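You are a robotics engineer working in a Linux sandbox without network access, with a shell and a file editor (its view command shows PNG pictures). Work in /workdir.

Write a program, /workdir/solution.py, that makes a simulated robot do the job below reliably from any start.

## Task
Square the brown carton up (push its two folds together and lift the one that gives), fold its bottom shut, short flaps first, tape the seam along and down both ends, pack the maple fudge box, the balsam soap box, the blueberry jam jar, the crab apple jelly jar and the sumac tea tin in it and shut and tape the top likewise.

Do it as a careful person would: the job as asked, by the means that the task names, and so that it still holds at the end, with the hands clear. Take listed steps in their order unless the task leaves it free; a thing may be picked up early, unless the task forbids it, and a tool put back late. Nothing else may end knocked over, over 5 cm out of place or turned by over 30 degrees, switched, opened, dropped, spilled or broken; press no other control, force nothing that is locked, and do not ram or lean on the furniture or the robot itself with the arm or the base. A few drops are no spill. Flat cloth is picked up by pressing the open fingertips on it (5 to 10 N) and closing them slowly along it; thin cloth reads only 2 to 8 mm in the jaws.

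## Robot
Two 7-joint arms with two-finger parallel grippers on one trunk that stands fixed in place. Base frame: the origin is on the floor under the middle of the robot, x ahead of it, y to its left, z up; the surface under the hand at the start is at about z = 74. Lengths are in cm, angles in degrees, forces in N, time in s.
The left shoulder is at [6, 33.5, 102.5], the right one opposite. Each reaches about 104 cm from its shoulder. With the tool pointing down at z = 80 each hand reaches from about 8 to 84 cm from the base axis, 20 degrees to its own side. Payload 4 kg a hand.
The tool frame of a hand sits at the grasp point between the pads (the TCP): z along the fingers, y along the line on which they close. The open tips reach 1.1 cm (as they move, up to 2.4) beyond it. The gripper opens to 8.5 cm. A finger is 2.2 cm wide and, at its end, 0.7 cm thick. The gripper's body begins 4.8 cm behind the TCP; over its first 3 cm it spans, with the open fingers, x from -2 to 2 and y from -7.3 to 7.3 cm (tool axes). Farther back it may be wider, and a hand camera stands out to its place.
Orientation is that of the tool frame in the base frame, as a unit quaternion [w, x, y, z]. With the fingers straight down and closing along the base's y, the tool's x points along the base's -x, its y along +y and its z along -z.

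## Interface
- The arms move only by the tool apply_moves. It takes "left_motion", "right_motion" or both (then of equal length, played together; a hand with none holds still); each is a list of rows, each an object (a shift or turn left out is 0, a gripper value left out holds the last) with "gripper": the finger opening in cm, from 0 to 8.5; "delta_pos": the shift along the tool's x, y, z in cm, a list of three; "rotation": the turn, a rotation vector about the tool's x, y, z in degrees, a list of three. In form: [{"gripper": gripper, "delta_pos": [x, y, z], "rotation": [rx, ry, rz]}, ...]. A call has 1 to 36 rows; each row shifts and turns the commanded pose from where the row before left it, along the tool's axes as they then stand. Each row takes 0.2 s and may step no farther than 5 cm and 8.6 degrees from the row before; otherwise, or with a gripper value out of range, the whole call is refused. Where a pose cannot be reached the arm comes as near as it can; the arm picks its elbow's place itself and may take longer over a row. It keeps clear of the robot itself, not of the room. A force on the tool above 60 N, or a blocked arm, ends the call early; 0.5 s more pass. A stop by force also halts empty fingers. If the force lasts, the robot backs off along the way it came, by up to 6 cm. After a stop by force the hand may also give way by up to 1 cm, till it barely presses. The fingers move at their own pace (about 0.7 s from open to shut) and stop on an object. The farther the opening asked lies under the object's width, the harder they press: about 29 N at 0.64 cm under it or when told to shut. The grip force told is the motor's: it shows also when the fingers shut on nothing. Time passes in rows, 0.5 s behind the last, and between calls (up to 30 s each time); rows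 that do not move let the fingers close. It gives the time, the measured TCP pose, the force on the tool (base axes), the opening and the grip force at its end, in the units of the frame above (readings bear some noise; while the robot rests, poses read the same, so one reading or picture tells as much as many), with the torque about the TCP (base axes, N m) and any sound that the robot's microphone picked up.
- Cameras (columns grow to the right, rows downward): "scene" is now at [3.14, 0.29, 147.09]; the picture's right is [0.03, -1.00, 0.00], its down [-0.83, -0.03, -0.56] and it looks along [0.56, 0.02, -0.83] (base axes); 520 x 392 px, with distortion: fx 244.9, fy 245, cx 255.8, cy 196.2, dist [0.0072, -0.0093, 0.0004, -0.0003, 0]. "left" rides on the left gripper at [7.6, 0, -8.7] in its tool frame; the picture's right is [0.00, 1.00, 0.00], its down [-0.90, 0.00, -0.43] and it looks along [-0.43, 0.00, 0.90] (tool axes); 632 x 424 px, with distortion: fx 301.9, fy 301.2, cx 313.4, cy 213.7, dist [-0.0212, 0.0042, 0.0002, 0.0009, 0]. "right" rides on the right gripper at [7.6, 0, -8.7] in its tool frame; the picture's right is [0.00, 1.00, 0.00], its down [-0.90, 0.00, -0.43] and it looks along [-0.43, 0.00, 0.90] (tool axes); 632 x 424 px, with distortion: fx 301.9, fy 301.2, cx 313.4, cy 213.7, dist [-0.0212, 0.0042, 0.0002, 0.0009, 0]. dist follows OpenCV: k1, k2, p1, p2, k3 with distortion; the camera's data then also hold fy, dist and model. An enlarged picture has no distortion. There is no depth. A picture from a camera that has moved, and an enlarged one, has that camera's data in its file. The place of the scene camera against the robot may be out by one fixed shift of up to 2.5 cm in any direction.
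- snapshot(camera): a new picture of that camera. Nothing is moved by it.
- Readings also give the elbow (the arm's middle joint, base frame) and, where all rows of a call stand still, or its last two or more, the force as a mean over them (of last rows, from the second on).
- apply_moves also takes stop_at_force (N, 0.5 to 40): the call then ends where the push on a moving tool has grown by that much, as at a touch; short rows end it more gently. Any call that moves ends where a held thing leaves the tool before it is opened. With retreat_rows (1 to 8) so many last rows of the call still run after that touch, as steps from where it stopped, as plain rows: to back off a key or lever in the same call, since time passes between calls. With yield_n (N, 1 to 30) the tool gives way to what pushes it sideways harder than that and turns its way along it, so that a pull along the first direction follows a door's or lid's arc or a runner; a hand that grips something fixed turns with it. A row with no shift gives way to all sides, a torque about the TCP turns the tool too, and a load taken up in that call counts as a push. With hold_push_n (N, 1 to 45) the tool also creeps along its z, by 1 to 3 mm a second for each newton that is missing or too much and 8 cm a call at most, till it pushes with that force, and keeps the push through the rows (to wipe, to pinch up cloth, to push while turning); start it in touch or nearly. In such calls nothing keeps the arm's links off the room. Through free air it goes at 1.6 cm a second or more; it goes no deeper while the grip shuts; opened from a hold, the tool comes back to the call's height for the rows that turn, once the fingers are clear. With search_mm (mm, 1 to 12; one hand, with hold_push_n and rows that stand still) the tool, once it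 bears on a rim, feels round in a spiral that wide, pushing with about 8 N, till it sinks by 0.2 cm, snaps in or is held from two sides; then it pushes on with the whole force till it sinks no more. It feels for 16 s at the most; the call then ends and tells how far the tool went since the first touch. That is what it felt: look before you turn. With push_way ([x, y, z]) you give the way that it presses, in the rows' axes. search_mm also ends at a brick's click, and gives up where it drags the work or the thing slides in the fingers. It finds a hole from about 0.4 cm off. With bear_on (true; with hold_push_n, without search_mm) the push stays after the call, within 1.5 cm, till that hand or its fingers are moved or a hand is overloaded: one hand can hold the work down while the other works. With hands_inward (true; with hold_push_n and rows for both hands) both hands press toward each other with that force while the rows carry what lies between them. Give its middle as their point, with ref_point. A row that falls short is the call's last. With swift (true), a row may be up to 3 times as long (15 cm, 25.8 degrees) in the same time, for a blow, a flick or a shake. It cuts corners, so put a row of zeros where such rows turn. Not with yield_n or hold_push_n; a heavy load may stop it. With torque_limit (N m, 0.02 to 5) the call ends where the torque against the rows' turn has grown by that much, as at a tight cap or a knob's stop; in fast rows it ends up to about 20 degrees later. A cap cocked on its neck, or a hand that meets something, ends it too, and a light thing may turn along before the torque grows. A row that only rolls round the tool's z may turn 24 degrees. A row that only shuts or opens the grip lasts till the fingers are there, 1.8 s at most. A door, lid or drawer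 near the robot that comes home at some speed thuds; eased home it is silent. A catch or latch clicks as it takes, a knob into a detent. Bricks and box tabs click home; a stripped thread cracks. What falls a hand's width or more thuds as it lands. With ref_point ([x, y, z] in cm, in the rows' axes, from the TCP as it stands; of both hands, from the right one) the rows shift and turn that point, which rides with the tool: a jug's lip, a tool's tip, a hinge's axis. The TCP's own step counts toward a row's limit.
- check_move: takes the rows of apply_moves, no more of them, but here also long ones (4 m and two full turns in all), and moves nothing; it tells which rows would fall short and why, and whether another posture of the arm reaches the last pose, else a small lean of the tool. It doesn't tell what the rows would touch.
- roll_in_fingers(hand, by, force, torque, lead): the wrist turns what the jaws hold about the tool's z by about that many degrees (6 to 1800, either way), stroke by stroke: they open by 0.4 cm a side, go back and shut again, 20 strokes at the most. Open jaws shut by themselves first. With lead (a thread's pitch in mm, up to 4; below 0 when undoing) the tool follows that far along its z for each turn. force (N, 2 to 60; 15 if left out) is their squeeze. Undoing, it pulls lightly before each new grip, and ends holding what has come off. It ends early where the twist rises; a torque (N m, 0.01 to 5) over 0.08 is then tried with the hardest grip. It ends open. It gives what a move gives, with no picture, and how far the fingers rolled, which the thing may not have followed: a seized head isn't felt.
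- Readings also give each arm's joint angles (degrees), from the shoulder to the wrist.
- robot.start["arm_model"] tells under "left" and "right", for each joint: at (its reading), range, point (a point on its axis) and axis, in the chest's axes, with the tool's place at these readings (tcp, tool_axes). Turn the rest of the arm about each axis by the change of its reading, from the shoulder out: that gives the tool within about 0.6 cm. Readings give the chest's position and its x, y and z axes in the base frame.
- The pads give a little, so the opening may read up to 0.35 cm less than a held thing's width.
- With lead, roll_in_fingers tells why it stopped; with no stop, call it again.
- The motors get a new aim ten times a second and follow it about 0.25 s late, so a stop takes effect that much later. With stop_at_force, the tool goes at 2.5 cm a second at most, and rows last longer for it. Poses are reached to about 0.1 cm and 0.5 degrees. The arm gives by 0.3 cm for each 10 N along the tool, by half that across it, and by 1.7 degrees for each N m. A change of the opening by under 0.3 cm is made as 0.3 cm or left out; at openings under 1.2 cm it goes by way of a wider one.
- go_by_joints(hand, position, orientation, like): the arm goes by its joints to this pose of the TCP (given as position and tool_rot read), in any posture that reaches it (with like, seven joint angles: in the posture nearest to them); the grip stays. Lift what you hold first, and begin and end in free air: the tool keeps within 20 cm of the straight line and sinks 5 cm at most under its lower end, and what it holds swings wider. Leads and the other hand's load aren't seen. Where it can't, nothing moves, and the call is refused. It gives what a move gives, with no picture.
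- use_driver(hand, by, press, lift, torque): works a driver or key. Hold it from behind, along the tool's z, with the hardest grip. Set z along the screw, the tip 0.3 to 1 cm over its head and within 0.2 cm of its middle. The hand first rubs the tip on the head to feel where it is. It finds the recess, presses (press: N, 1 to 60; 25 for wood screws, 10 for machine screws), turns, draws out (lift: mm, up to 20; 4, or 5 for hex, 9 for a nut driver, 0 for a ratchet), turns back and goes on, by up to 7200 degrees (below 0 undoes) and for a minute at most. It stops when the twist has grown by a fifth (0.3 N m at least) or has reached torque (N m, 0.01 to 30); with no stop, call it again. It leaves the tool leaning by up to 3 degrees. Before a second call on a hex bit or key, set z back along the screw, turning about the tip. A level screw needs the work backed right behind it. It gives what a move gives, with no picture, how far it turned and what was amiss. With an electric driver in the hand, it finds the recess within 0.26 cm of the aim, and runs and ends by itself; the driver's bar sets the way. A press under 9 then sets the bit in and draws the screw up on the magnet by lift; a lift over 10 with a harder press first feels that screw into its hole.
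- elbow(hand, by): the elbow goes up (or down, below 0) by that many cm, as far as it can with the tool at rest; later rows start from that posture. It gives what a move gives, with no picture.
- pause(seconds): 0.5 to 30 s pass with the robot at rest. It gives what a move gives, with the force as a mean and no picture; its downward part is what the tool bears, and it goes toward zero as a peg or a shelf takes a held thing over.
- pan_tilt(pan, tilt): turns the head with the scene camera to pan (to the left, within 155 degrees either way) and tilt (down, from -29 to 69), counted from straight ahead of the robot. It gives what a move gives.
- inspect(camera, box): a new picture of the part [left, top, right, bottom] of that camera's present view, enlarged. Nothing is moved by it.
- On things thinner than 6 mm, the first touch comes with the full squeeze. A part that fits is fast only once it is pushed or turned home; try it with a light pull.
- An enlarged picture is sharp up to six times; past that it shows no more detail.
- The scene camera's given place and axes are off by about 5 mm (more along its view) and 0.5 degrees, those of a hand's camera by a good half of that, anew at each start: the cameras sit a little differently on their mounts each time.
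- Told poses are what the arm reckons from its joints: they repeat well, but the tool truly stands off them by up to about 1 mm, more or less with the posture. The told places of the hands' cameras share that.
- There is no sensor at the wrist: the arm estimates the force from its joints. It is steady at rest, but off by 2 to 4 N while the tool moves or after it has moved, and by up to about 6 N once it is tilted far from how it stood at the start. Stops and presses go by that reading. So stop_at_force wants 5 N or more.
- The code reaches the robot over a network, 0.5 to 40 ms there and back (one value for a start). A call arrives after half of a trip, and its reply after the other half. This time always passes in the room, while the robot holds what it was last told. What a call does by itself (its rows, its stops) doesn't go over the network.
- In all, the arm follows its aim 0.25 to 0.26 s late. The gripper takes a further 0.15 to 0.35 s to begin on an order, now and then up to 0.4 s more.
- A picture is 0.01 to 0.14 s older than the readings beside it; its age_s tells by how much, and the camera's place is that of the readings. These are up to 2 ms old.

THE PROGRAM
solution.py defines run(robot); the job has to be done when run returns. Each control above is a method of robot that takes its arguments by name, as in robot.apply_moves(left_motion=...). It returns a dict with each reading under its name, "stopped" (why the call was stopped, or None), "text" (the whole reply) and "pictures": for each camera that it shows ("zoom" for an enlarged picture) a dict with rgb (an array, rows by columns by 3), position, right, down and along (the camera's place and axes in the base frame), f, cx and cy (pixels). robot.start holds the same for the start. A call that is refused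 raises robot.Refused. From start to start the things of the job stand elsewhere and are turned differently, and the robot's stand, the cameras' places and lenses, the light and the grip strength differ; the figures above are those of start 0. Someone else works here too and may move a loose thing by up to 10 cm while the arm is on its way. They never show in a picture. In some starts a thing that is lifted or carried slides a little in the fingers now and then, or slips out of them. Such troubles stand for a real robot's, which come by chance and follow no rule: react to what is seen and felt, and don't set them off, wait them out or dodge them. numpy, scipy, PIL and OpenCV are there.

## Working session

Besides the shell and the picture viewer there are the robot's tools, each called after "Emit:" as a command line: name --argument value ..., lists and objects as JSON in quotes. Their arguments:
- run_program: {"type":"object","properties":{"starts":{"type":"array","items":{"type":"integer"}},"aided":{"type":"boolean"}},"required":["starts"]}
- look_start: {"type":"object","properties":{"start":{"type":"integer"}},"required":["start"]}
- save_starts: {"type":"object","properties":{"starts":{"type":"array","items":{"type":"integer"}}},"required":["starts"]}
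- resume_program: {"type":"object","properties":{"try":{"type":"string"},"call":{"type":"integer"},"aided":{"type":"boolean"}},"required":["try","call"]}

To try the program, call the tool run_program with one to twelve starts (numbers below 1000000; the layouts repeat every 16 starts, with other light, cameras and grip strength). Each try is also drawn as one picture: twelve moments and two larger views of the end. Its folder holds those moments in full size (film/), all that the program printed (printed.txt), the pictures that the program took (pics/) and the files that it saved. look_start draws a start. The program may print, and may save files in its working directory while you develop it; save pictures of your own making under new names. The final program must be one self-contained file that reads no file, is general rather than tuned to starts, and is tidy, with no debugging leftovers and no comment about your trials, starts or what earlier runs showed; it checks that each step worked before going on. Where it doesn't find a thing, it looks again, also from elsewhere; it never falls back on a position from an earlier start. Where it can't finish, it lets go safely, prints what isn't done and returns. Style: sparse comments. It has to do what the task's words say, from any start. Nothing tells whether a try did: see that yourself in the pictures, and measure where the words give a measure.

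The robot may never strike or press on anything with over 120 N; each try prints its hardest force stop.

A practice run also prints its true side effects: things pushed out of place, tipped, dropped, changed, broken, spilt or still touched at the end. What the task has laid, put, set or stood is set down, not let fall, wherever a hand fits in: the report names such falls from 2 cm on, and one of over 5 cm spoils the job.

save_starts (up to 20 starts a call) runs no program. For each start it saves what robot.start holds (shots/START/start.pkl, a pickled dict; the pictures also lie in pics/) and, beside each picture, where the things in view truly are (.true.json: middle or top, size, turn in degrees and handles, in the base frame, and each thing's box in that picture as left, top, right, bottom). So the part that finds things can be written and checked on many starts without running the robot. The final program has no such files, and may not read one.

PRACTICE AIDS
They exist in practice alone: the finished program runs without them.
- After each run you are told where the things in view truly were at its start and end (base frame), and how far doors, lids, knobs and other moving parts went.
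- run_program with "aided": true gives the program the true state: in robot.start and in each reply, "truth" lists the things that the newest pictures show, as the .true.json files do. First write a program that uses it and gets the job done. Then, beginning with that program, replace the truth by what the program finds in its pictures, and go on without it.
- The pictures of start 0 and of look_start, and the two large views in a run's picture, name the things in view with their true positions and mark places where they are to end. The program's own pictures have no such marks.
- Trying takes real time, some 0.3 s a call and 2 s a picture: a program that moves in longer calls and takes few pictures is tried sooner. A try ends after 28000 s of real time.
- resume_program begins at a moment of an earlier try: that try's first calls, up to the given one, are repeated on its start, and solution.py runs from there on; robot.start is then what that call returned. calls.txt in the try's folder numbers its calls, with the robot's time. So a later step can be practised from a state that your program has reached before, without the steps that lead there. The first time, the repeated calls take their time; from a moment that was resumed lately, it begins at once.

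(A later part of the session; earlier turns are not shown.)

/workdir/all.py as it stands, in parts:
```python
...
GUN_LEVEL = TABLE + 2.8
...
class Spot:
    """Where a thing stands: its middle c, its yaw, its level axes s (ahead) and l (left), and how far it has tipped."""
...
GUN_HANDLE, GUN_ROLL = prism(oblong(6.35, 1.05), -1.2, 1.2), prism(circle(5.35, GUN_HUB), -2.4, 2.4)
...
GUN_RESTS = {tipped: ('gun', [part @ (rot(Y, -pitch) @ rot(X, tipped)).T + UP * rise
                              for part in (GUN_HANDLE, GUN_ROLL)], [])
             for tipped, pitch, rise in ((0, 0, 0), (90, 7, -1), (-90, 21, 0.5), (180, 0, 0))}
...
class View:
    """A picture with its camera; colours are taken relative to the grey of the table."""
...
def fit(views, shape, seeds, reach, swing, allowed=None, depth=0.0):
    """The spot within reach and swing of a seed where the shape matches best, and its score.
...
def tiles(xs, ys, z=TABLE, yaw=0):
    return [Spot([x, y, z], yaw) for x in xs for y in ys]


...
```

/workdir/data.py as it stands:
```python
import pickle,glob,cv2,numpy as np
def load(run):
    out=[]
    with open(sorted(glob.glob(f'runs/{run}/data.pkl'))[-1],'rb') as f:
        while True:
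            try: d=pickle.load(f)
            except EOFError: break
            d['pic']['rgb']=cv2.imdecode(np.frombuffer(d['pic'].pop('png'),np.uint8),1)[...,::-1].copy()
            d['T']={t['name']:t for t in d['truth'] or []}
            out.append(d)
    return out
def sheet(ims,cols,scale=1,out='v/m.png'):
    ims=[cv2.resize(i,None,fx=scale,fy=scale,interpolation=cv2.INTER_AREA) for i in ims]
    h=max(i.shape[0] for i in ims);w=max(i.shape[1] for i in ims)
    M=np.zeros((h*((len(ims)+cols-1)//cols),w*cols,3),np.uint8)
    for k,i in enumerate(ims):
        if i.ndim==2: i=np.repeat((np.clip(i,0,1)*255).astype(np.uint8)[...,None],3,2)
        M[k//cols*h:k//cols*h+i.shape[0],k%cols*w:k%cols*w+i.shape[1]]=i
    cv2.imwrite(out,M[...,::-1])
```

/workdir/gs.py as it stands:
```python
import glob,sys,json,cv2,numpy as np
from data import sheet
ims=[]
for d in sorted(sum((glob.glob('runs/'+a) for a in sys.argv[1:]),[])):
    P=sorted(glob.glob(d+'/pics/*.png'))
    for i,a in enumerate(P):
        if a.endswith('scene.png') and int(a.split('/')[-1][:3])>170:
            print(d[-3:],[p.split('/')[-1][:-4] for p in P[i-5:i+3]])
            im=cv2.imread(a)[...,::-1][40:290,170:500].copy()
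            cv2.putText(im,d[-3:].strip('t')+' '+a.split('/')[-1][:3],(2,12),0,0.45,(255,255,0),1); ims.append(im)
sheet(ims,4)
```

Emit:
run_program --starts '[73,76,64,71]' --aided true

```text
start 73: the program ran to its end; ended at 428 s after 198 calls; force stops 1, the hardest at 71 N; side effects: none; picture: runs/063_start73/film.png
truly, at the start (base frame, cm): brown carton middle [45.2, -6.0, 74.2], turned -97.0 degrees; maple fudge box middle [39.0, 21.6, 75.7], turned -175.0 degrees; brown carton inside top [40.7, -5.4, 82.8], turned -97.0 degrees; balsam soap box middle [46.8, 12.6, 75.4], turned -97.0 degrees; blueberry jam jar middle [25.6, 8.4, 77.0], turned 78.0 degrees; crab apple jelly jar middle [28.0, 23.1, 77.0], turned -141.0 degrees; sumac tea tin middle [58.6, 10.9, 77.1], turned -121.0 degrees; brown carton left wall middle [45.6, -2.5, 74.9], turned to 2.0 degrees (shut 90.0, open 0.0); brown carton left top flap middle [54.5, -3.5, 74.9], turned to 0.0 degrees (shut 90.0, open 0.0); brown carton left bottom flap middle [36.6, -1.4, 74.9], turned to 0.0 degrees (shut 90.0, open 0.0); brown carton front top flap middle [54.5, -7.1, 74.2], turned to 0.0 degrees (shut 90.0, open 0.0); brown carton back wall middle [43.2, -22.8, 75.2], turned to 178.0 degrees (shut 90.0, open 0.0); brown carton front bottom flap middle [35.8, -4.9, 74.2], turned to 0.0 degrees (shut 90.0, open 0.0); brown carton back top flap middle [52.5, -23.9, 75.2], turned to 0.0 degrees (shut 90.0, open 0.0); brown carton back bottom flap middle [33.9, -21.7, 75.2], turned to 0.0 degrees (shut 90.0, open 0.0); carton leaflet middle [71.6, -18.0, 87.3], turned -106.0 degrees
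truly, at the end (base frame, cm): brown carton middle [38.4, 5.8, 87.6], turned -154.0 degrees; maple fudge box middle [39.0, 21.6, 75.7], turned -175.0 degrees; brown carton inside top [42.1, -2.1, 92.1], turned -154.0 degrees; balsam soap box middle [53.9, 23.3, 75.4], turned -96.0 degrees; blueberry jam jar middle [25.1, 12.0, 77.0], turned 79.0 degrees; crab apple jelly jar middle [28.0, 23.1, 77.0], turned -141.0 degrees; sumac tea tin middle [65.9, 14.2, 77.1], turned -122.0 degrees; brown carton back wall middle [45.2, -10.2, 87.6], turned to 92.3 degrees (shut 90.0, open 0.0); brown carton back bottom flap middle [43.8, -7.0, 95.3], turned to 53.4 degrees (shut 90.0, open 0.0); brown carton right wall middle [30.8, -7.5, 87.6], turned to 87.7 degrees (shut 90.0, open 0.0); brown carton right bottom flap middle [34.8, -5.7, 92.4], turned to 89.2 degrees (shut 90.0, open 0.0); brown carton front bottom flap middle [39.8, 2.7, 95.3], turned to 53.1 degrees (shut 90.0, open 0.0); red tape gun middle [52.5, -12.3, 76.9], turned -146.0 degrees; brown carton back top flap middle [45.2, -10.0, 78.3], turned to 3.0 degrees (shut 90.0, open 0.0); brown carton right top flap middle [30.8, -7.4, 78.7], turned to -0.0 degrees (shut 90.0, open 0.0)
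truly, parts that move: brown carton left wall turns from 90 (shut) to 0 (open) degrees: 2 at the start, 2 to 91.4 on the way, 87.7 at the end; brown carton left top flap turns from 90 (shut) to 0 (open) degrees: 0 at the start, 0 to 0 on the way, 0 at the end; brown carton left bottom flap turns from 90 (shut) to 0 (open) degrees: 0 at the start, 0 to 134.8 on the way, 88.9 at the end; brown carton front top flap turns from 90 (shut) to 0 (open) degrees: 0 at the start, 0 to 1.6 on the way, 0.6 at the end; brown carton back wall turns from 90 (shut) to 0 (open) degrees: 178 at the start, 88.6 to 178 on the way, 92.3 at the end; brown carton front bottom flap turns from 90 (shut) to 0 (open) degrees: 0 at the start, -3.4 to 90.3 on the way, 53.1 at the end; brown carton back top flap turns from 90 (shut) to 0 (open) degrees: 0 at the start, -1.2 to 15.2 on the way, 3 at the end; brown carton back bottom flap turns from 90 (shut) to 0 (open) degrees: 0 at the start, 0 to 90.3 on the way, 53.4 at the end
drop 0 t 0.75 wild 0 [49.9, -25.9, 105.0] -45.0 77
Stopped in step 6 drops : a move was cut short: stopped in row 4 (right hand): the force on the tool passed its limit at 71 N (the readings are from after the stop); the commanded pose is now the measured one line 1692 call 189

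start 76: the program ran to its end; ended at 398 s after 181 calls; force stops 0; side effects: none; picture: runs/063_start76/film.png
truly, at the start (base frame, cm): brown carton middle [35.4, -4.3, 74.2], turned -92.0 degrees; maple fudge box middle [41.0, 22.5, 75.7], turned 74.0 degrees; brown carton inside top [30.9, -4.1, 82.8], turned -92.0 degrees; balsam soap box middle [54.6, 30.5, 75.4], turned 51.0 degrees; blueberry jam jar middle [39.1, 32.7, 77.0], turned -48.0 degrees; crab apple jelly jar middle [49.3, 11.5, 77.0], turned 147.0 degrees; sumac tea tin middle [31.1, 20.7, 77.1], turned 37.0 degrees; carton leaflet middle [72.2, -3.9, 87.3], turned -96.0 degrees; brown carton back top flap middle [44.2, -21.6, 75.2], turned to 0.0 degrees (shut 90.0, open 0.0); brown carton front top flap middle [44.8, -4.6, 74.2], turned to 0.0 degrees (shut 90.0, open 0.0); brown carton left top flap middle [44.5, -1.1, 74.9], turned to 0.0 degrees (shut 90.0, open 0.0); brown carton back wall middle [34.8, -21.3, 75.2], turned to 178.0 degrees (shut 90.0, open 0.0); brown carton left wall middle [35.5, -0.8, 74.9], turned to 2.0 degrees (shut 90.0, open 0.0); brown carton back bottom flap middle [25.4, -20.9, 75.2], turned to 0.0 degrees (shut 90.0, open 0.0); brown carton front bottom flap middle [26.0, -4.0, 74.2], turned to 0.0 degrees (shut 90.0, open 0.0); brown carton left bottom flap middle [26.5, -0.5, 74.9], turned to 0.0 degrees (shut 90.0, open 0.0)
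truly, at the end (base frame, cm): brown carton middle [34.9, 5.0, 87.6], turned -148.0 degrees; maple fudge box middle [33.9, 43.1, 75.7], turned 76.0 degrees; brown carton inside top [39.4, -2.4, 92.1], turned -148.0 degrees; balsam soap box middle [54.6, 30.5, 75.4], turned 51.0 degrees; blueberry jam jar middle [39.1, 32.7, 77.0], turned -48.0 degrees; crab apple jelly jar middle [47.0, 38.1, 77.0], turned -84.0 degrees; sumac tea tin middle [31.1, 20.7, 77.1], turned 37.0 degrees; red tape gun middle [57.7, -29.5, 76.7], turned -78.0 degrees; brown carton back wall middle [43.4, -10.2, 87.6], turned to 92.3 degrees (shut 90.0, open 0.0); brown carton back bottom flap middle [41.6, -7.2, 95.3], turned to 53.4 degrees (shut 90.0, open 0.0); brown carton right wall middle [28.8, -9.0, 87.6], turned to 87.7 degrees (shut 90.0, open 0.0); brown carton right bottom flap middle [32.5, -6.9, 92.4], turned to 89.0 degrees (shut 90.0, open 0.0); brown carton back top flap middle [43.5, -10.2, 78.3], turned to -0.3 degrees (shut 90.0, open 0.0); brown carton front bottom flap middle [36.7, 2.0, 95.3], turned to 53.3 degrees (shut 90.0, open 0.0); brown carton right top flap middle [28.8, -9.0, 78.7], turned to -0.0 degrees (shut 90.0, open 0.0)
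truly, parts that move: brown carton back top flap turns from 90 (shut) to 0 (open) degrees: 0 at the start, -1.2 to 1.5 on the way, -0.3 at the end; brown carton front top flap turns from 90 (shut) to 0 (open) degrees: 0 at the start, 0 to 1.5 on the way, 1.2 at the end; brown carton left top flap turns from 90 (shut) to 0 (open) degrees: 0 at the start, 0 to 0 on the way, 0 at the end; brown carton back wall turns from 90 (shut) to 0 (open) degrees: 178 at the start, 87.7 to 178 on the way, 92.3 at the end; brown carton left wall turns from 90 (shut) to 0 (open) degrees: 2 at the start, 2 to 92.3 on the way, 87.7 at the end; brown carton back bottom flap turns from 90 (shut) to 0 (open) degrees: 0 at the start, -0.3 to 90.3 on the way, 53.4 at the end; brown carton front bottom flap turns from 90 (shut) to 0 (open) degrees: 0 at the start, -3.3 to 90.3 on the way, 53.3 at the end; brown carton left bottom flap turns from 90 (shut) to 0 (open) degrees: 0 at the start, 0 to 134.2 on the way, 88.9 at the end
drop 0 t 0.33 wild 0 [49.6, -41.0, 96.9] -47.0 65
Stopped in step 6 drops : the tape gun lies upside down line 1717 call 172

start 64: the program ran to its end; ended at 386 s after 181 calls; force stops 0; side effects: none; picture: runs/063_start64/film.png
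truly, at the start (base frame, cm): brown carton middle [59.2, -20.5, 74.2], turned -68.0 degrees; maple fudge box middle [45.0, 24.1, 75.7], turned 29.0 degrees; brown carton inside top [55.1, -22.1, 82.8], turned -68.0 degrees; balsam soap box middle [66.3, 4.1, 75.4], turned 119.0 degrees; blueberry jam jar middle [51.6, 7.7, 77.0], turned -66.0 degrees; crab apple jelly jar middle [38.9, 12.8, 77.0], turned 104.0 degrees; sumac tea tin middle [40.7, 0.3, 77.1], turned -105.0 degrees; brown carton left bottom flap middle [49.6, -20.6, 74.9], turned to 0.0 degrees (shut 90.0, open 0.0); brown carton front bottom flap middle [50.5, -24.0, 74.2], turned to 0.0 degrees (shut 90.0, open 0.0); brown carton left wall middle [57.9, -17.2, 74.9], turned to 2.0 degrees (shut 90.0, open 0.0); brown carton back bottom flap middle [56.9, -39.7, 75.2], turned to 0.0 degrees (shut 90.0, open 0.0); brown carton left top flap middle [66.3, -13.9, 74.9], turned to 0.0 degrees (shut 90.0, open 0.0); brown carton front top flap middle [67.9, -17.0, 74.2], turned to 0.0 degrees (shut 90.0, open 0.0); brown carton back wall middle [65.6, -36.2, 75.2], turned to 178.0 degrees (shut 90.0, open 0.0)
truly, at the end (base frame, cm): brown carton middle [44.2, -1.0, 87.6], turned -159.0 degrees; maple fudge box middle [45.0, 24.1, 75.7], turned 29.0 degrees; brown carton inside top [47.2, -9.1, 92.1], turned -159.0 degrees; balsam soap box middle [67.4, 27.2, 75.4], turned 118.0 degrees; blueberry jam jar middle [65.4, 16.0, 77.0], turned -66.0 degrees; crab apple jelly jar middle [38.9, 12.8, 77.0], turned 104.0 degrees; sumac tea tin middle [55.5, 17.9, 77.1], turned -108.0 degrees; brown carton back bottom flap middle [48.4, -14.2, 95.3], turned to 53.4 degrees (shut 90.0, open 0.0); brown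 carton right bottom flap middle [39.6, -12.1, 92.4], turned to 89.1 degrees (shut 90.0, open 0.0); brown carton right wall middle [35.5, -13.5, 87.6], turned to 87.7 degrees (shut 90.0, open 0.0); brown carton back wall middle [49.7, -17.5, 87.6], turned to 92.3 degrees (shut 90.0, open 0.0); red tape gun middle [62.4, -33.3, 76.7], turned -83.0 degrees; brown carton right top flap middle [35.5, -13.5, 78.7], turned to -0.0 degrees (shut 90.0, open 0.0); brown carton back top flap middle [49.7, -17.5, 78.3], turned to 0.1 degrees (shut 90.0, open 0.0); brown carton front bottom flap middle [45.4, -4.2, 95.3], turned to 53.3 degrees (shut 90.0, open 0.0); brown carton left bottom flap middle [54.2, -6.3, 92.4], turned to 88.9 degrees (shut 90.0, open 0.0)
truly, parts that move: brown carton left bottom flap turns from 90 (shut) to 0 (open) degrees: 0 at the start, 0 to 134.5 on the way, 88.9 at the end; brown carton front bottom flap turns from 90 (shut) to 0 (open) degrees: 0 at the start, -2.6 to 90.3 on the way, 53.3 at the end; brown carton left wall turns from 90 (shut) to 0 (open) degrees: 2 at the start, 2 to 92 on the way, 87.7 at the end; brown carton back bottom flap turns from 90 (shut) to 0 (open) degrees: 0 at the start, -0.3 to 90.3 on the way, 53.4 at the end; brown carton left top flap turns from 90 (shut) to 0 (open) degrees: 0 at the start, 0 to 0 on the way, 0 at the end; brown carton front top flap turns from 90 (shut) to 0 (open) degrees: 0 at the start, 0 to 1.5 on the way, 0.9 at the end; brown carton back wall turns from 90 (shut) to 0 (open) degrees: 178 at the start, 88 to 178 on the way, 92.3 at the end; brown carton back top flap turns from 90 (shut) to 0 (open) degrees: 0 at the start, -0.1 to 0.8 on the way, 0.1 at the end
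drop 0 t 0.44 wild 0 [54.7, -46.4, 98.4] -40.0 74
Stopped in step 6 drops : the tape gun lies upside down line 1717 call 174

start 71: the program ran to its end; ended at 403 s after 196 calls; force stops 0; side effects: none; picture: runs/063_start71/film.png
truly, at the start (base frame, cm): brown carton middle [42.0, -9.5, 74.2], turned -90.0 degrees; maple fudge box middle [49.1, 7.8, 75.7], turned -24.0 degrees; brown carton inside top [37.5, -9.5, 82.8], turned -90.0 degrees; balsam soap box middle [48.7, 28.8, 75.4], turned -76.0 degrees; blueberry jam jar middle [61.5, 16.0, 77.0], turned -51.0 degrees; crab apple jelly jar middle [28.8, 28.1, 77.0], turned 13.0 degrees; sumac tea tin middle [28.4, 7.9, 77.1], turned -94.0 degrees; brown carton left wall middle [42.0, -6.0, 74.9], turned to 2.0 degrees (shut 90.0, open 0.0); brown carton left top flap middle [51.0, -6.0, 74.9], turned to 0.0 degrees (shut 90.0, open 0.0); brown carton front top flap middle [51.4, -9.5, 74.2], turned to 0.0 degrees (shut 90.0, open 0.0); brown carton left bottom flap middle [33.0, -6.0, 74.9], turned to 0.0 degrees (shut 90.0, open 0.0); brown carton front bottom flap middle [32.6, -9.5, 74.2], turned to 0.0 degrees (shut 90.0, open 0.0); brown carton back wall middle [42.0, -26.5, 75.2], turned to 178.0 degrees (shut 90.0, open 0.0); brown carton back top flap middle [51.4, -26.5, 75.2], turned to 0.0 degrees (shut 90.0, open 0.0); brown carton back bottom flap middle [32.6, -26.5, 75.2], turned to 0.0 degrees (shut 90.0, open 0.0); carton leaflet middle [82.9, -18.0, 87.3], turned -90.0 degrees
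truly, at the end (base frame, cm): brown carton middle [43.0, -0.4, 87.6], turned -157.0 degrees; maple fudge box middle [40.1, 15.9, 75.7], turned -24.0 degrees; brown carton inside top [46.4, -8.4, 92.1], turned -157.0 degrees; balsam soap box middle [48.7, 28.8, 75.4], turned -76.0 degrees; blueberry jam jar middle [61.5, 16.0, 77.0], turned -51.0 degrees; crab apple jelly jar middle [28.8, 28.1, 77.0], turned 13.0 degrees; sumac tea tin middle [28.4, 7.9, 77.1], turned -94.0 degrees; brown carton right wall middle [34.8, -13.2, 87.6], turned to 87.7 degrees (shut 90.0, open 0.0); brown carton right bottom flap middle [38.9, -11.7, 92.4], turned to 88.9 degrees (shut 90.0, open 0.0); brown carton back bottom flap middle [47.8, -13.5, 95.3], turned to 53.4 degrees (shut 90.0, open 0.0); brown carton back wall middle [49.1, -16.7, 87.6], turned to 92.3 degrees (shut 90.0, open 0.0); brown carton right top flap middle [34.8, -13.2, 78.7], turned to -0.0 degrees (shut 90.0, open 0.0); brown carton back top flap middle [49.1, -16.6, 78.3], turned to 0.3 degrees (shut 90.0, open 0.0); red tape gun middle [60.2, -20.8, 76.9], turned -165.0 degrees; brown carton front bottom flap middle [44.3, -3.6, 95.3], turned to 53.4 degrees (shut 90.0, open 0.0)
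truly, parts that move: brown carton left wall turns from 90 (shut) to 0 (open) degrees: 2 at the start, 2 to 90.5 on the way, 87.7 at the end; brown carton left top flap turns from 90 (shut) to 0 (open) degrees: 0 at the start, 0 to 0 on the way, 0 at the end; brown carton front top flap turns from 90 (shut) to 0 (open) degrees: 0 at the start, 0 to 1.3 on the way, 1.3 at the end; brown carton left bottom flap turns from 90 (shut) to 0 (open) degrees: 0 at the start, 0 to 135 on the way, 89 at the end; brown carton front bottom flap turns from 90 (shut) to 0 (open) degrees: 0 at the start, -3.2 to 90.3 on the way, 53.4 at the end; brown carton back wall turns from 90 (shut) to 0 (open) degrees: 178 at the start, 89.6 to 178 on the way, 92.3 at the end; brown carton back top flap turns from 90 (shut) to 0 (open) degrees: 0 at the start, -0.2 to 1.3 on the way, 0.3 at the end; brown carton back bottom flap turns from 90 (shut) to 0 (open) degrees: 0 at the start, 0 to 90.3 on the way, 53.4 at the end
drop 0 t 0.40 wild 0 [49.5, -44.3, 98.5] -47.0 68
drop 1 t 1.00 wild 1 [58.5, -31.1, 110.8] 28.0 101
Stopped in step 6 drops : the tape gun is not to be seen line 980 call 189
```

```bash
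cd /workdir && for k in 73 76 64 71; do echo == $k; sed -n '/=== step 6/,$p' runs/063_start$k/log.txt | cut -c1-210 | sed -n '8,40p'; done | head -110
```

```text
== 73
EYE 168 gun_in_hand [-0.1  -0.    0.4  -0.13] score 0.72
169 t380 cut:1999 appl r[34.4,-50.1,86.3] F[2,0,-4] g2.2/39   
170 t383 cut:2005 appl r[47.3,-25.1,108.5] F[4,2,-5] g2.2/39   
171 t384 cut:2006 appl r[47.3,-25.1,108.5] F[4,0,0] g5.1/0  thud 
MISS dropped
172 t385 drops:2014 appl r[47.3,-25.1,108.5] F[4,0,-1] g5.1/0   
173 t387 drops:2016 paus    [37.0, 5.0, 87.6] -149/90 bbf=90 btf=-0 fbf=90 ftf=2 lbf=90 rbf=90 rtf=-0
DROP 0 call 174 t 0.75 wild 0 {'centre': [49.9, -25.9, 105.0], 'yaw': -45.0, 'tilt': 77, 'handles': [[46.2, -23.9, 113.5]], 'size': [30.7, 12.5, 5.8], 'foot_top_z': [88.4, 121.6], 'call': 170}
175 t388 look:853 appl r[47.3,-25.1,108.5] F[4,0,-1] g8.5/0   
176 t391 look:853 appl r[41.3,-46.8,102.1] F[0,0,0] g8.5/0   
178 t394 look:853 appl r[47.8,-36.9,102.0] F[0,0,0] g8.5/0   
180 t396 look:853 appl r[54.1,-42.1,102.1] F[0,0,0] g8.5/0   
182 t397 look:853 appl r[54.0,-26.0,102.0] F[0,0,0] g8.5/0   
EYE 183 gun_as_it_lies [57.2, -4.3] 220 err [-21.9, -2.98, -0.0] 85.4 score 0.66
184 t399 slide_gun_home:1689 appl r[54.0,-26.0,102.0] F[0,0,-2] g6.5/0   
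185 t403 slide_gun_home:1689 go_b r[68.0,6.5,120.6] F[3,1,1] g6.5/0   q[-14, 40, -56, 75, -28, 25, -32] 
186 t407 slide_gun_home:1689 go_b r[81.4,-2.0,118.6] F[2,-1,0] g6.5/0   q[-7, 45, -60, 73, -80, -30, -28] 
187 t410 slide_gun_home:1689 go_b r[53.6,-7.3,96.8] F[0,0,0] g6.5/0   q[-2, 51, -68, 71, -134, -86, -20] 
EYE 188 gun [57.3, -4.4] 220 err [-21.94, -2.86, -0.0] 85.2 score 0.72
189 t412 slide_gun_home:1692 appl r[53.3,-6.8,91.3] F[-1,1,6] g7.0/3 stopped in row 4 (right hand): the force on the tool passed its limit at 71 N (the readings are from after the stop); the commanded pose is n
STOP a move was cut short: stopped in row 4 (right hand): the force on the tool passed its limit at 71 N (the readings are from after the stop); the commanded pose is now the measured one
191 t413 withdraw:359 appl l[33.4,-8.1,103.9] F[1,3,-2] g7.0/0   
192 t415 withdraw:359 appl r[53.2,-6.8,103.1] F[0,0,-1] g7.5/0   
193 t418 back_off:364 go_b l[41.4,7.0,101.3] F[1,-1,-1] g7.0/0   q[18, 34, -53, 85, 42, 90, 76] 
194 t420 back_off:364 go_b l[42.2,21.9,100.4] F[2,0,-1] g7.0/0   q[-16, 34, -68, 93, 37, 90, 95] 
195 t422 back_off:364 go_b l[37.7,33.8,100.7] F[1,-2,-1] g7.0/0   q[-50, 34, -83, 101, 32, 88, 114] 
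196 t425 back_off:364 go_b l[34.0,45.0,103.0] F[1,0,-2] g7.0/0   q[-92, 28, -98, 107, 29, 79, 144] 
197 t428 back_off:364 appl r[34.1,-45.0,102.9] F[-1,0,-1] g7.5/0   
== 76
EYE 158 gun_in_hand [-0.18 -0.    0.31  0.64] score 0.74
159 t367 cut:1999 appl r[44.1,-50.0,86.0] F[2,2,-6] g2.2/42   
160 t369 cut:2005 appl r[46.3,-38.8,98.7] F[4,1,-8] g2.2/42   
161 t370 cut:2006 appl r[46.3,-38.8,98.7] F[4,2,-3] g5.0/0   
MISS dropped
162 t371 drops:2014 appl r[46.3,-38.8,98.6] F[4,2,-3] g5.0/0   
163 t373 drops:2016 paus    [35.7, 5.4, 87.6] -148/90 bbf=90 btf=-0 fbf=90 ftf=1 lbf=90 rbf=90 rtf=-0
DROP 0 call 164 t 0.33 wild 0 {'centre': [49.6, -41.0, 96.9], 'yaw': -47.0, 'tilt': 65, 'handles': [[43.7, -36.1, 102.4]], 'size': [30.7, 12.5, 5.8], 'foot_top_z': [81.3, 112.4], 'call': 160}
165 t374 withdraw:359 appl r[45.7,-40.6,104.0] F[5,2,-4] g5.0/0   
166 t375 look:853 appl r[45.7,-40.6,104.0] F[5,1,-3] g8.5/0   
167 t378 look:853 appl r[50.1,-50.4,101.8] F[-1,0,0] g8.5/0   
169 t381 look:853 appl r[54.0,-42.1,101.9] F[-2,1,2] g8.5/0   
171 t383 look:853 appl r[53.9,-26.0,101.9] F[-2,0,2] g8.5/0   
EYE 172 gun_as_it_lies tipped 180 [56.8, -21.0] -78 err [-11.34, 17.24, -0.0] -31.0 score 0.96
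STOP the tape gun lies upside down
174 t385 withdraw:359 appl l[31.7,-7.6,101.0] F[0,1,-1] g7.0/0 stopped in row 5 (left hand): the held thing left the tool; the commanded pose is now the measured one  
175 t386 withdraw:359 appl l[31.8,-7.6,104.0] F[-1,0,-2] g7.0/0   
176 t386 withdraw:359 appl r[53.9,-26.1,104.0] F[1,1,0] g8.5/0   
177 t389 back_off:364 go_b l[43.5,12.6,102.5] F[0,1,1] g7.0/0   q[4, 31, -59, 87, 40, 89, 83] 
178 t392 back_off:364 go_b l[42.6,31.9,102.6] F[0,1,-1] g7.0/0   q[-44, 29, -78, 97, 34, 84, 114] 
179 t395 back_off:364 go_b l[34.0,45.0,103.0] F[0,0,0] g7.0/0   q[-92, 28, -98, 107, 29, 79, 142] 
180 t398 back_off:364 appl r[34.1,-45.0,103.0] F[-1,0,2] g8.5/0   
== 64
EYE 160 gun_in_hand [-0.01  0.    0.41 -0.28] score 0.72
161 t358 cut:1999 appl r[47.9,-60.0,86.2] F[-2,-3,-2] g2.2/25   
162 t361 cut:2005 appl r[51.2,-44.4,101.3] F[-3,-2,-4] g2.2/25   
163 t362 cut:2006 appl r[51.1,-44.4,101.4] F[-2,-2,-3] g5.0/0  thud 
MISS dropped
164 t363 drops:2014 appl r[51.1,-44.4,101.3] F[-2,-2,-2] g5.0/0   
165 t365 drops:2016 paus    [45.1, -0.8, 87.6] -159/90 bbf=90 btf=0 fbf=90 ftf=1 lbf=90 rbf=90 rtf=-0
DROP 0 call 166 t 0.44 wild 0 {'centre': [54.7, -46.4, 98.4], 'yaw': -40.0, 'tilt': 74, 'handles': [[49.2, -42.8, 105.2]], 'size': [30.7, 12.5, 5.8], 'foot_top_z': [81.9, 114.9], 'call': 162}
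167 t366 withdraw:359 appl r[50.5,-46.2,104.0] F[-3,-4,-2] g5.0/0   
168 t367 look:853 appl r[50.5,-46.2,104.0] F[-3,-3,-3] g8.5/0   
169 t370 look:853 appl r[54.1,-60.0,101.9] F[-1,0,-1] g8.5/0   
171 t373 look:853 appl r[54.0,-42.1,101.9] F[0,-1,1] g8.5/0   
173 t375 look:853 appl r[54.0,-26.0,101.8] F[-1,-1,1] g8.5/0   
EYE 174 gun_as_it_lies tipped 180 [62.9, -24.5] 276 err [-15.66, 17.82, -0.0] -43.9 score 0.93
STOP the tape gun lies upside down
176 t377 withdraw:359 appl l[38.5,-12.5,100.6] F[-2,-2,-1] g7.0/0 stopped in row 4 (left hand): the held thing left the tool; the commanded pose is now the measured one  
177 t378 withdraw:359 appl l[38.7,-12.6,104.0] F[-1,-1,-1] g7.0/0   
178 t380 withdraw:359 appl r[54.0,-26.0,104.0] F[1,-1,-1] g8.5/0   
179 t384 back_off:364 appl l[34.2,44.9,103.0] F[0,-2,1] g7.0/0   
180 t386 back_off:364 appl r[34.1,-44.9,103.1] F[0,-2,-1] g8.5/0   
== 71
EYE 132 gun_in_hand [-0.12 -0.    0.15 -0.06] score 0.75
133 t308 cut:1999 appl r[39.9,-54.9,86.5] F[0,-2,-3] g2.2/27   
134 t310 cut:2005 appl r[46.1,-42.3,100.7] F[-1,-3,-5] g2.2/27   
135 t311 cut:2006 appl r[46.1,-42.3,100.6] F[-1,-3,-1] g5.0/0   
MISS dropped
136 t312 drops:2014 appl r[46.1,-42.3,100.6] F[-1,-3,-1] g5.0/0   
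137 t314 drops:2016 paus    [43.9, -0.1, 87.6] -157/90 bbf=90 btf=0 fbf=90 ftf=1 lbf=90 rbf=90 rtf=-0
DROP 0 call 138 t 0.40 wild 0 {'centre': [49.5, -44.3, 98.5], 'yaw': -47.0, 'tilt': 68, 'handles': [[43.9, -39.8, 104.6]], 'size': [30.7, 12.5, 5.8], 'foot_top_z': [82.4, 114.5], 'call': 134}
139 t315 withdraw:359 appl r[45.5,-44.2,104.0] F[-1,-1,-1] g5.0/0   
140 t316 look:853 appl r[45.5,-44.1,104.0] F[-1,-1,-1] g8.5/0   
141 t319 look:853 appl r[46.2,-58.6,102.0] F[1,0,0] g8.5/0   
143 t322 look:853 appl r[47.2,-38.0,102.1] F[2,-2,0] g8.5/0   
145 t323 look:853 appl r[46.6,-44.5,102.0] F[1,0,-1] g8.5/0   
147 t325 look:853 appl r[46.9,-27.8,102.1] F[2,0,-2] g8.5/0   
EYE 148 gun_as_it_lies [38.2, -29.9] -63 err [-9.87, 0.44, -0.0] -16.2 score 0.94
149 t327 slide_gun_home:1689 appl r[46.9,-27.9,102.1] F[2,0,-2] g6.5/0   
150 t329 slide_gun_home:1689 appl r[40.2,-34.0,96.8] F[3,1,-1] g6.5/0   
EYE 151 gun [38.1, -30.1] -64 err [-9.75, 0.26, -0.0] -16.8 score 0.75
152 t330 slide_gun_home:1692 appl r[40.2,-34.1,83.8] F[1,-2,-2] g6.5/0   
153 t334 slide_gun_home:1693 appl r[40.2,-34.0,76.8] F[2,-1,0] g6.5/0   
154 t335 slide_gun_home:1694 appl r[40.2,-34.1,76.8] F[1,-2,0] g2.2/27   
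155 t341 slide_gun_home:1695 appl r[40.1,-54.7,76.8] F[2,2,2] g2.2/28   
156 t342 slide_gun_home:1697 appl r[40.1,-54.7,76.7] F[2,1,0] g6.5/0   
157 t344 withdraw:359 appl r[40.1,-54.7,88.8] F[1,2,0] g6.5/0   
158 t345 look:853 appl r[40.0,-54.7,88.8] F[1,2,0] g8.5/0   
159 t347 look:853 appl r[47.3,-54.3,102.1] F[2,1,0] g8.5/0   
161 t349 look:853 appl r[46.8,-62.4,102.0] F[1,1,0] g8.5/0   
163 t350 look:853 appl r[46.8,-46.4,102.1] F[0,0,0] g8.5/0   
EYE 164 gun_as_it_lies [35.6, -55.0] 6 err [0.27, -0.03, -0.0] 1.1 score 0.95
TIDY 0 call 164 [44.0, -52.6, 76.9] 5.0 0
165 t353 take_gun:1728 appl r[46.8,-46.4,102.1] F[0,0,-1] g6.5/0   
166 t355 take_gun:1728 appl r[40.1,-54.6,96.8] F[1,0,-1] g6.5/0   
EYE 167 gun [35.5, -55.0] 6 err [0.24, 0.02, -0.0] 0.6 score 0.77
```

```bash
cd /workdir && python3 - <<'E'
from data import *
ims=[]
for k in (73,76,64,71):
    D=[d for d in load('063_start%d'%k)]
    i=max(i for i,d in enumerate(D) if d['kind']=='drops')
    row=[D[i]]+[d for d in D[i+1:] if d['cam']=='right'][:3]
    for d in row:
        im=d['pic']['rgb']
        if d['cam']=='scene': im=cv2.resize(im[60:272,200:516],None,fx=2,fy=2,interpolation=cv2.INTER_CUBIC)
        ims.append(im)
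    ims+= [np.zeros_like(im)]*(4-len(row))
sheet(ims,4,0.65)
E
```

```text
(no output)
```

View /workdir/v/m.png

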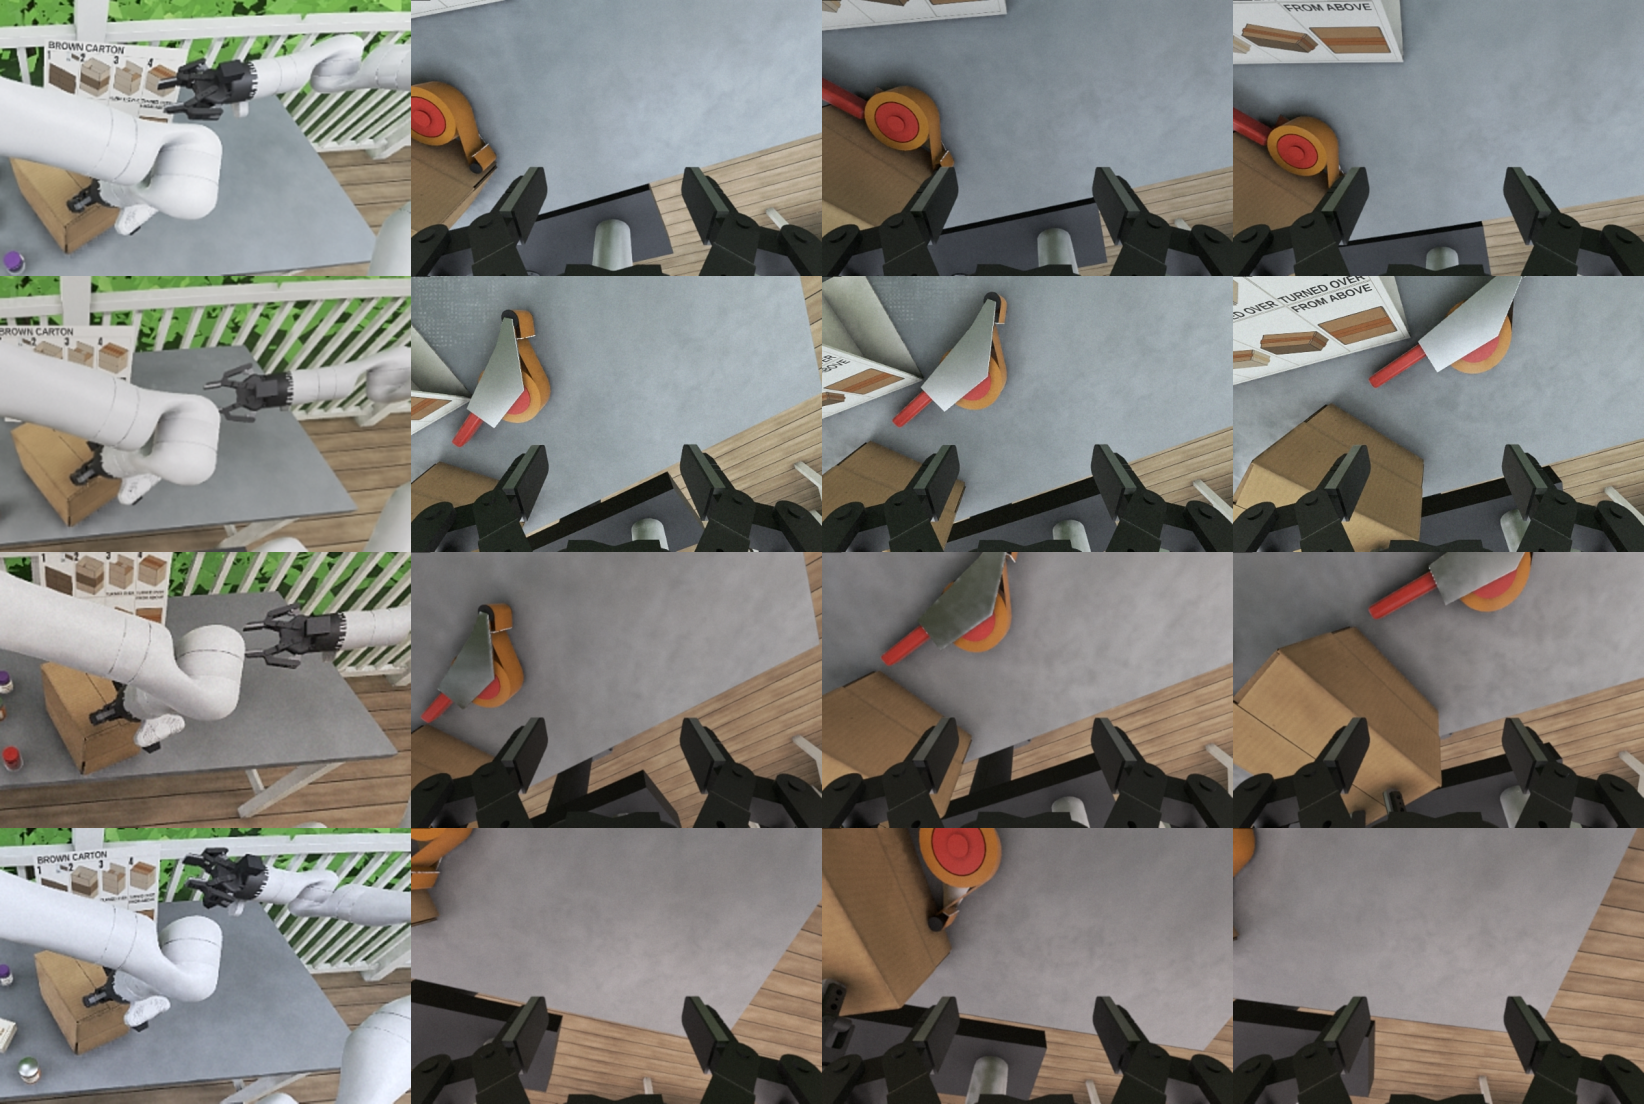

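```bash
cd /workdir && python3 gs.py '06[01]*' | cut -c1-140 | awk '{print}' | head -40; sed -n 392,400p runs/060_start87/calls.txt; grep -h -B3 "carry_gun\|take_gun.*left the tool" runs/05*/log.txt | grep -B3 "left the tool" | cut -c1-170 | head -30
```

```text
t80 ['361_zoom', '367_zoom', '368_zoom', '392_right', '396_right', '401_scene', '402_right', '405_right']
t86 ['179_right', '192_right', '198_right', '202_right', '217_right', '222_scene', '223_right', '226_right']
t87 ['179_right', '192_right', '199_right', '203_right', '215_right', '221_scene', '222_right', '225_right']
t87 ['360_zoom', '365_zoom', '366_zoom', '390_right', '394_right', '400_scene', '401_right', '403_scene']
t87 ['366_zoom', '390_right', '394_right', '400_scene', '401_right', '403_scene', '404_scene', '405_right']
t87 ['390_right', '394_right', '400_scene', '401_right', '403_scene', '404_scene', '405_right', '407_scene']
t87 ['400_scene', '401_right', '403_scene', '404_scene', '405_right', '407_scene', '408_scene', '409_right']
t87 ['401_right', '403_scene', '404_scene', '405_right', '407_scene', '408_scene', '409_right', '411_scene']
t87 ['404_scene', '405_right', '407_scene', '408_scene', '409_right', '411_scene', '414_right', '420_scene']
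t87 ['407_scene', '408_scene', '409_right', '411_scene', '414_right', '420_scene', '421_right', '425_right']
t91 ['383_right', '387_right', '390_right', '391_right', '393_right', '399_scene', '400_right', '403_right']
t92 ['182_right', '187_right', '190_right', '191_right', '193_right', '199_scene', '200_right']
t93 ['366_zoom', '372_zoom', '373_zoom', '397_right', '401_right', '408_scene', '409_right', '412_right']
t94 ['173_right', '184_right', '187_right', '192_zoom', '196_right', '200_scene', '201_right', '204_right']
392 891.4 s apply_moves
393 891.4 s snapshot
394 895.1 s apply_moves
395 895.1 s snapshot
396 897.6 s apply_moves
397 898.3 s apply_moves
398 899.1 s apply_moves
399 899.9 s apply_moves
400 900.6 s apply_moves
```

```bash
cd /workdir && python3 - <<'E'
import glob,re
for d in sorted(glob.glob('runs/06[01]_start*')):
    p=open(d+'/printed.txt').read()
    if 'slipped out' not in p: continue
    C=[l.split() for l in open(d+'/calls.txt')]
    C=[(int(c[0]),float(c[1]),c[3]) for c in C if c[0].isdigit()]
    sc=[int(f.split('/')[-1][:3]) for f in sorted(glob.glob(d+'/pics/*_scene.png'))]
    print(d[-2:],p.count('slipped out'),sc)
    for n in sc:
        if n>150 and n-1 not in sc:
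            print('    ',n,' '.join('%s%.1f'%(C[i][2][:2],C[i][1]-C[i-1][1]) for i in range(n-14,n+1)))
E
grep -l "gun slipped" runs/05*/printed.txt; for r in 054 055 057 058; do grep -H -A1 "take_gun.*left the tool" runs/$r*/log.txt | cut -c1-190; done
```

```text
80 1 [0, 6, 7, 8, 23, 25, 26, 30, 79, 89, 102, 401]
     401 ap1.5 ap1.3 ap3.5 ap1.7 sn0.0 ap5.9 ap5.2 sn0.0 ap1.3 ap0.7 ap0.7 ap0.7 ap0.7 ap0.7 ap0.7
85 1 [0, 7, 8, 9, 24, 26, 27, 31, 50, 64, 169]
     169 ap2.7 ap3.5 sn0.0 ap2.9 sn0.0 ap1.7 ap0.7 ap0.7 ap0.7 ap0.7 ap0.7 ap0.7 ap0.7 ap2.9 ap3.1
86 1 [0, 7, 8, 9, 24, 26, 27, 31, 63, 75, 222]
     222 ap1.3 ap1.2 go3.2 go3.0 go3.0 in0.0 in0.2 ap2.7 go3.9 go3.8 go3.5 ap1.8 go3.6 go3.3 go3.3
87 2 [0, 8, 9, 10, 26, 28, 29, 33, 68, 78, 221, 400, 403, 404, 407, 408, 411, 420]
     221 ap1.7 ap1.1 go3.3 go2.9 go3.1 in0.0 in0.1 ap2.8 go3.8 go3.8 go3.5 ap1.3 go3.6 go3.3 go3.3
     400 ap1.9 ap3.3 ap1.5 sn0.0 ap4.0 ap3.5 sn0.0 ap3.7 sn0.0 ap2.5 ap0.7 ap0.8 ap0.8 ap0.7 ap0.7
     403 sn0.0 ap4.0 ap3.5 sn0.0 ap3.7 sn0.0 ap2.5 ap0.7 ap0.8 ap0.8 ap0.7 ap0.7 ap0.8 ap0.7 ap3.1
     407 ap3.7 sn0.0 ap2.5 ap0.7 ap0.8 ap0.8 ap0.7 ap0.7 ap0.8 ap0.7 ap3.1 ap2.9 sn0.0 ap2.9 ap1.4
     411 ap0.8 ap0.8 ap0.7 ap0.7 ap0.8 ap0.7 ap3.1 ap2.9 sn0.0 ap2.9 ap1.4 ap1.5 ap3.6 ap1.7 sn0.0
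     420 ap2.9 ap1.4 ap1.5 ap3.6 ap1.7 sn0.0 ap6.1 ap5.2 sn0.0 ap1.3 ap0.7 ap0.7 ap0.7 ap0.7 ap0.7
93 1 [0, 6, 7, 8, 26, 28, 29, 33, 79, 94, 408]
     408 ap1.3 ap3.7 ap1.7 sn0.0 ap6.3 ap5.2 sn0.0 ap1.3 ap0.7 ap0.7 ap0.7 ap0.7 ap0.7 ap0.7 ap0.8
runs/054_start64/printed.txt
runs/055_start41/printed.txt
runs/057_start68/printed.txt
runs/058_start76/printed.txt
```

```bash
cd /workdir && for r in 054_start64 055_start41 057_start68 058_start76; do echo $r; grep -B3 -A0 "r\[.*right hand): the held thing left" runs/$r/log.txt | grep -B3 "g0\.\|g1\.\|g2\." | grep -B3 "left the tool" | grep -v "^--" | cut -c1-150 | tail -8; grep "EYE.*gun_from_above" runs/$r/log.txt | cut -c1-120; done; python3 - <<'E'
import glob,re
for d in sorted(glob.glob('/workdir/runs/06[01]_start*')):
    p=open(d+'/printed.txt').read()
    if 'slipped out' not in p: continue
    C=[l.split() for l in open(d+'/calls.txt')]
    C=[(int(c[0]),float(c[1]),c[3]) for c in C if c[0].isdigit()]
    s=['%s%.1f'%(C[i][2][:2],C[i][1]-C[i-1][1]) for i in range(1,len(C))]
    for i in range(len(s)-6):
        k=[x[:2] for x in s[i:i+7]]
        if k[:6]==['sn','ap','ap','ap','sn','ap'] and float(s[i+2][2:])>3 and i>100: print(d[-2:],i,' '.join(s[i:i+12]))
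E
```

```text
054_start64
X set 2 further up Tl -1.03 Fs 0.2 Fz -4.1 g2.28 rip
217 t464 x_tape:1796 appl r[52.9,-28.6,114.8] F[-3,-2,-6] g2.2/24  snap 
EYE 218 gun_in_hand [ 0.9  -0.   -0.59  2.4 ] score 0.75
219 t466 put_gun_back:1535 appl r[50.9,-39.5,107.0] F[-3,-2,-1] g0.0/19 stopped in row 5 (right hand): the held thing left the tool; the commanded pos
055_start41
102 t181 lock:1253 appl r[42.0,-30.4,94.5] F[0,0,0] g4.9/0 stopped in row 3 (right hand): the held thing left the tool; the commanded pose is now the 
111 t215 lock:1275 appl l[35.4,4.8,98.0] F[0,0,0] g0.0/15   
175 t373 shut:1442 appl l[35.0,-8.0,94.6] F[3,1,18] g7.3/6   
176 t374 shut:1444 appl r[46.6,-4.0,96.2] F[1,-1,-1] g5.9/0 stopped in row 4 (right hand): the held thing left the tool; the commanded pose is now the
220 t449 lay_tape:1637 appl r[18.8,-17.0,113.5] F[1,0,-6] g2.3/20  snap 
221 t452 lay_tape:1638 appl r[52.4,-17.2,114.8] F[0,-1,-5] g2.2/21   
EYE 222 gun_in_hand [ 0.44 -0.   -0.24  6.14] score 0.68
223 t456 put_gun_back:1573 appl r[34.2,-49.5,91.3] F[1,0,0] g0.0/16 stopped in row 15 (right hand): the held thing left the tool; the commanded pose i
EYE 24 gun_from_above [29.7, -45.0] 8 err [0.16, -0.03, -0.0] 0.2 score 1.77
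EYE 228 gun_from_above [40.7, -47.3] -45 err [14.12, -39.64, -0.0] 86.9 score 1.57
057_start68
102 t199 lock:1293 appl r[42.1,-34.2,94.4] F[-1,2,0] g5.0/0 stopped in row 3 (right hand): the held thing left the tool; the commanded pose is now the
111 t233 lock:1315 appl l[35.4,1.1,98.0] F[1,-1,-2] g0.0/29   
372 t857 shut:1491 appl l[38.8,-11.8,86.2] F[2,0,19] g7.2/5   
373 t858 shut:1493 appl r[51.0,-9.5,86.8] F[-1,1,1] g6.0/0 stopped in row 2 (right hand): the held thing left the tool; the commanded pose is now the 
444 t976 lay_tape:1686 appl r[21.9,-17.9,105.1] F[1,0,-3] g2.2/37  snap 
445 t979 lay_tape:1687 appl r[54.5,-23.2,106.4] F[0,1,-4] g2.2/38   
EYE 446 gun_in_hand [-0.09 -0.    0.26  0.59] score 0.70
447 t983 put_gun_back:1622 appl r[43.9,-59.6,91.4] F[0,3,1] g0.0/30 stopped in row 14 (right hand): the held thing left the tool; the commanded pose i
EYE 23 gun_from_above [39.9, -63.6] 13 err [0.4, -0.04, -0.0] -0.5 score 1.13
EYE 452 gun_from_above [46.2, -60.1] -69 err [38.73, -26.58, -0.0] 35.5 score 0.91
058_start76
71 t126 lock:1293 appl r[41.9,-33.3,94.5] F[2,1,0] g5.0/0 stopped in row 3 (right hand): the held thing left the tool; the commanded pose is now the m
80 t160 lock:1315 appl l[35.4,1.8,98.1] F[0,-3,-2] g0.0/31   
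128 t288 shut:1491 appl l[33.4,-7.4,94.6] F[2,2,18] g7.3/6   
129 t288 shut:1493 appl r[45.1,-3.2,95.5] F[2,0,2] g6.0/0 stopped in row 3 (right hand): the held thing left the tool; the commanded pose is now the m
175 t363 lay_tape:1686 appl r[18.0,-16.7,113.4] F[6,2,-6] g2.2/42  snap 
176 t366 lay_tape:1687 appl r[51.2,-16.2,114.3] F[5,3,-8] g2.2/42   
EYE 177 gun_in_hand [-0.17 -0.    0.49 -0.84] score 0.76
178 t370 put_gun_back:1622 appl r[45.0,-43.0,95.9] F[5,3,-2] g0.0/31 stopped in row 12 (right hand): the held thing left the tool; the commanded pose 
EYE 25 gun_from_above [39.8, -46.9] 4 err [0.6, -0.07, -0.0] 0.1 score 1.24
EYE 183 gun_from_above [42.9, -33.9] -61 err [0.01, -0.04, -0.0] 0.4 score 1.68
80 156 sn0.0 ap1.7 ap3.3 ap1.4 sn0.0 ap3.9 ap4.7 sn0.0 ap3.2 sn0.0 ap2.4 ap0.8
80 344 sn0.0 ap1.7 ap3.3 ap1.3 sn0.0 ap2.7 ap1.5 ap2.0 ap2.6 sn0.0 sn0.0 ap7.2
80 365 sn0.0 ap1.7 ap3.5 ap1.5 sn0.0 ap3.9 ap3.7 sn0.0 ap3.7 sn0.0 ap1.7 ap0.7
85 127 sn0.0 ap1.7 ap3.3 ap1.8 sn0.0 ap3.9 ap1.9 ap1.3 ap0.9 ap2.4 sn0.0 sn0.0
85 149 sn0.1 ap1.6 ap3.3 ap1.9 sn0.0 ap2.7 ap3.5 sn0.0 ap2.9 sn0.0 ap1.7 ap0.7
85 338 sn0.0 ap1.6 ap3.3 ap1.5 sn0.0 ap4.0 ap3.1 sn0.0 ap2.9 sn0.0 ap1.7 ap0.7
86 136 sn0.0 ap2.4 ap3.3 ap1.4 sn0.0 ap3.9 ap3.5 sn0.0 ap3.1 sn0.0 ap1.7 ap0.7
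86 357 sn0.0 ap1.8 ap3.3 ap1.3 sn0.0 ap3.9 ap3.4 sn0.0 ap3.0 sn0.0 ap1.7 ap0.7
87 136 sn0.0 ap2.5 ap3.3 ap1.3 sn0.0 ap3.9 ap3.9 sn0.0 ap3.0 sn0.0 ap1.7 ap0.7
87 341 sn0.0 ap1.7 ap3.3 ap1.5 sn0.0 ap3.9 ap1.9 ap1.5 ap1.5 ap2.4 sn0.0 sn0.0
87 384 sn0.0 ap1.9 ap3.3 ap1.5 sn0.0 ap4.0 ap3.5 sn0.0 ap3.7 sn0.0 ap2.5 ap0.7
93 150 sn0.0 ap1.7 ap3.3 ap1.3 sn0.0 ap4.1 ap4.1 sn0.1 ap3.1 sn0.0 ap1.5 ap0.7
93 349 sn0.0 ap1.8 ap4.1 ap1.3 sn0.0 ap3.9 ap2.7 ap1.3 ap1.2 ap2.5 sn0.0 sn0.0
93 371 sn0.0 ap1.8 ap3.3 ap1.5 sn0.0 ap4.0 ap4.1 sn0.0 ap3.0 sn0.1 ap1.7 ap0.7
```

```bash
cd /workdir; cat > t_rest2.py <<'E'
from vt import *
import re
for run in sys.argv[1:]:
    D=[d for d in load(run) if d['kind']=='look']
    for a,b in zip(D,D[1:]):
        if b['call']-a['call']>4: continue
        t=b['T'].get('red tape gun') or a['T'].get('red tape gun')
        if not t: continue
        views=[View(a['pic']),View(b['pic'])]
        h,hs=fit(views[:1],('red',[GUN_HANDLE],[]),tiles(range(16, 81, 10), range(-84, 7, 10), GUN_LEVEL),5,90)
        f={k:fit(views,s,(h,Spot(h.c,h.yaw+180)),4,10) for k,s in GUN_RESTS.items()}
        k=max(f,key=lambda k:f[k][1])
        print(run[-2:],a['call'],'h %.2f'%hs,{k:round(float(s),2) for k,(_,s) in f.items()},k,f[k][0].c[:2].round(1),round(f[k][0].yaw),'| true',t['handles'],t['yaw'],t['tilt'],t['foot_top_z'])
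E
python3 t_rest2.py 063_start73 063_start76 063_start64 063_start71
```

```text
(no output)
```

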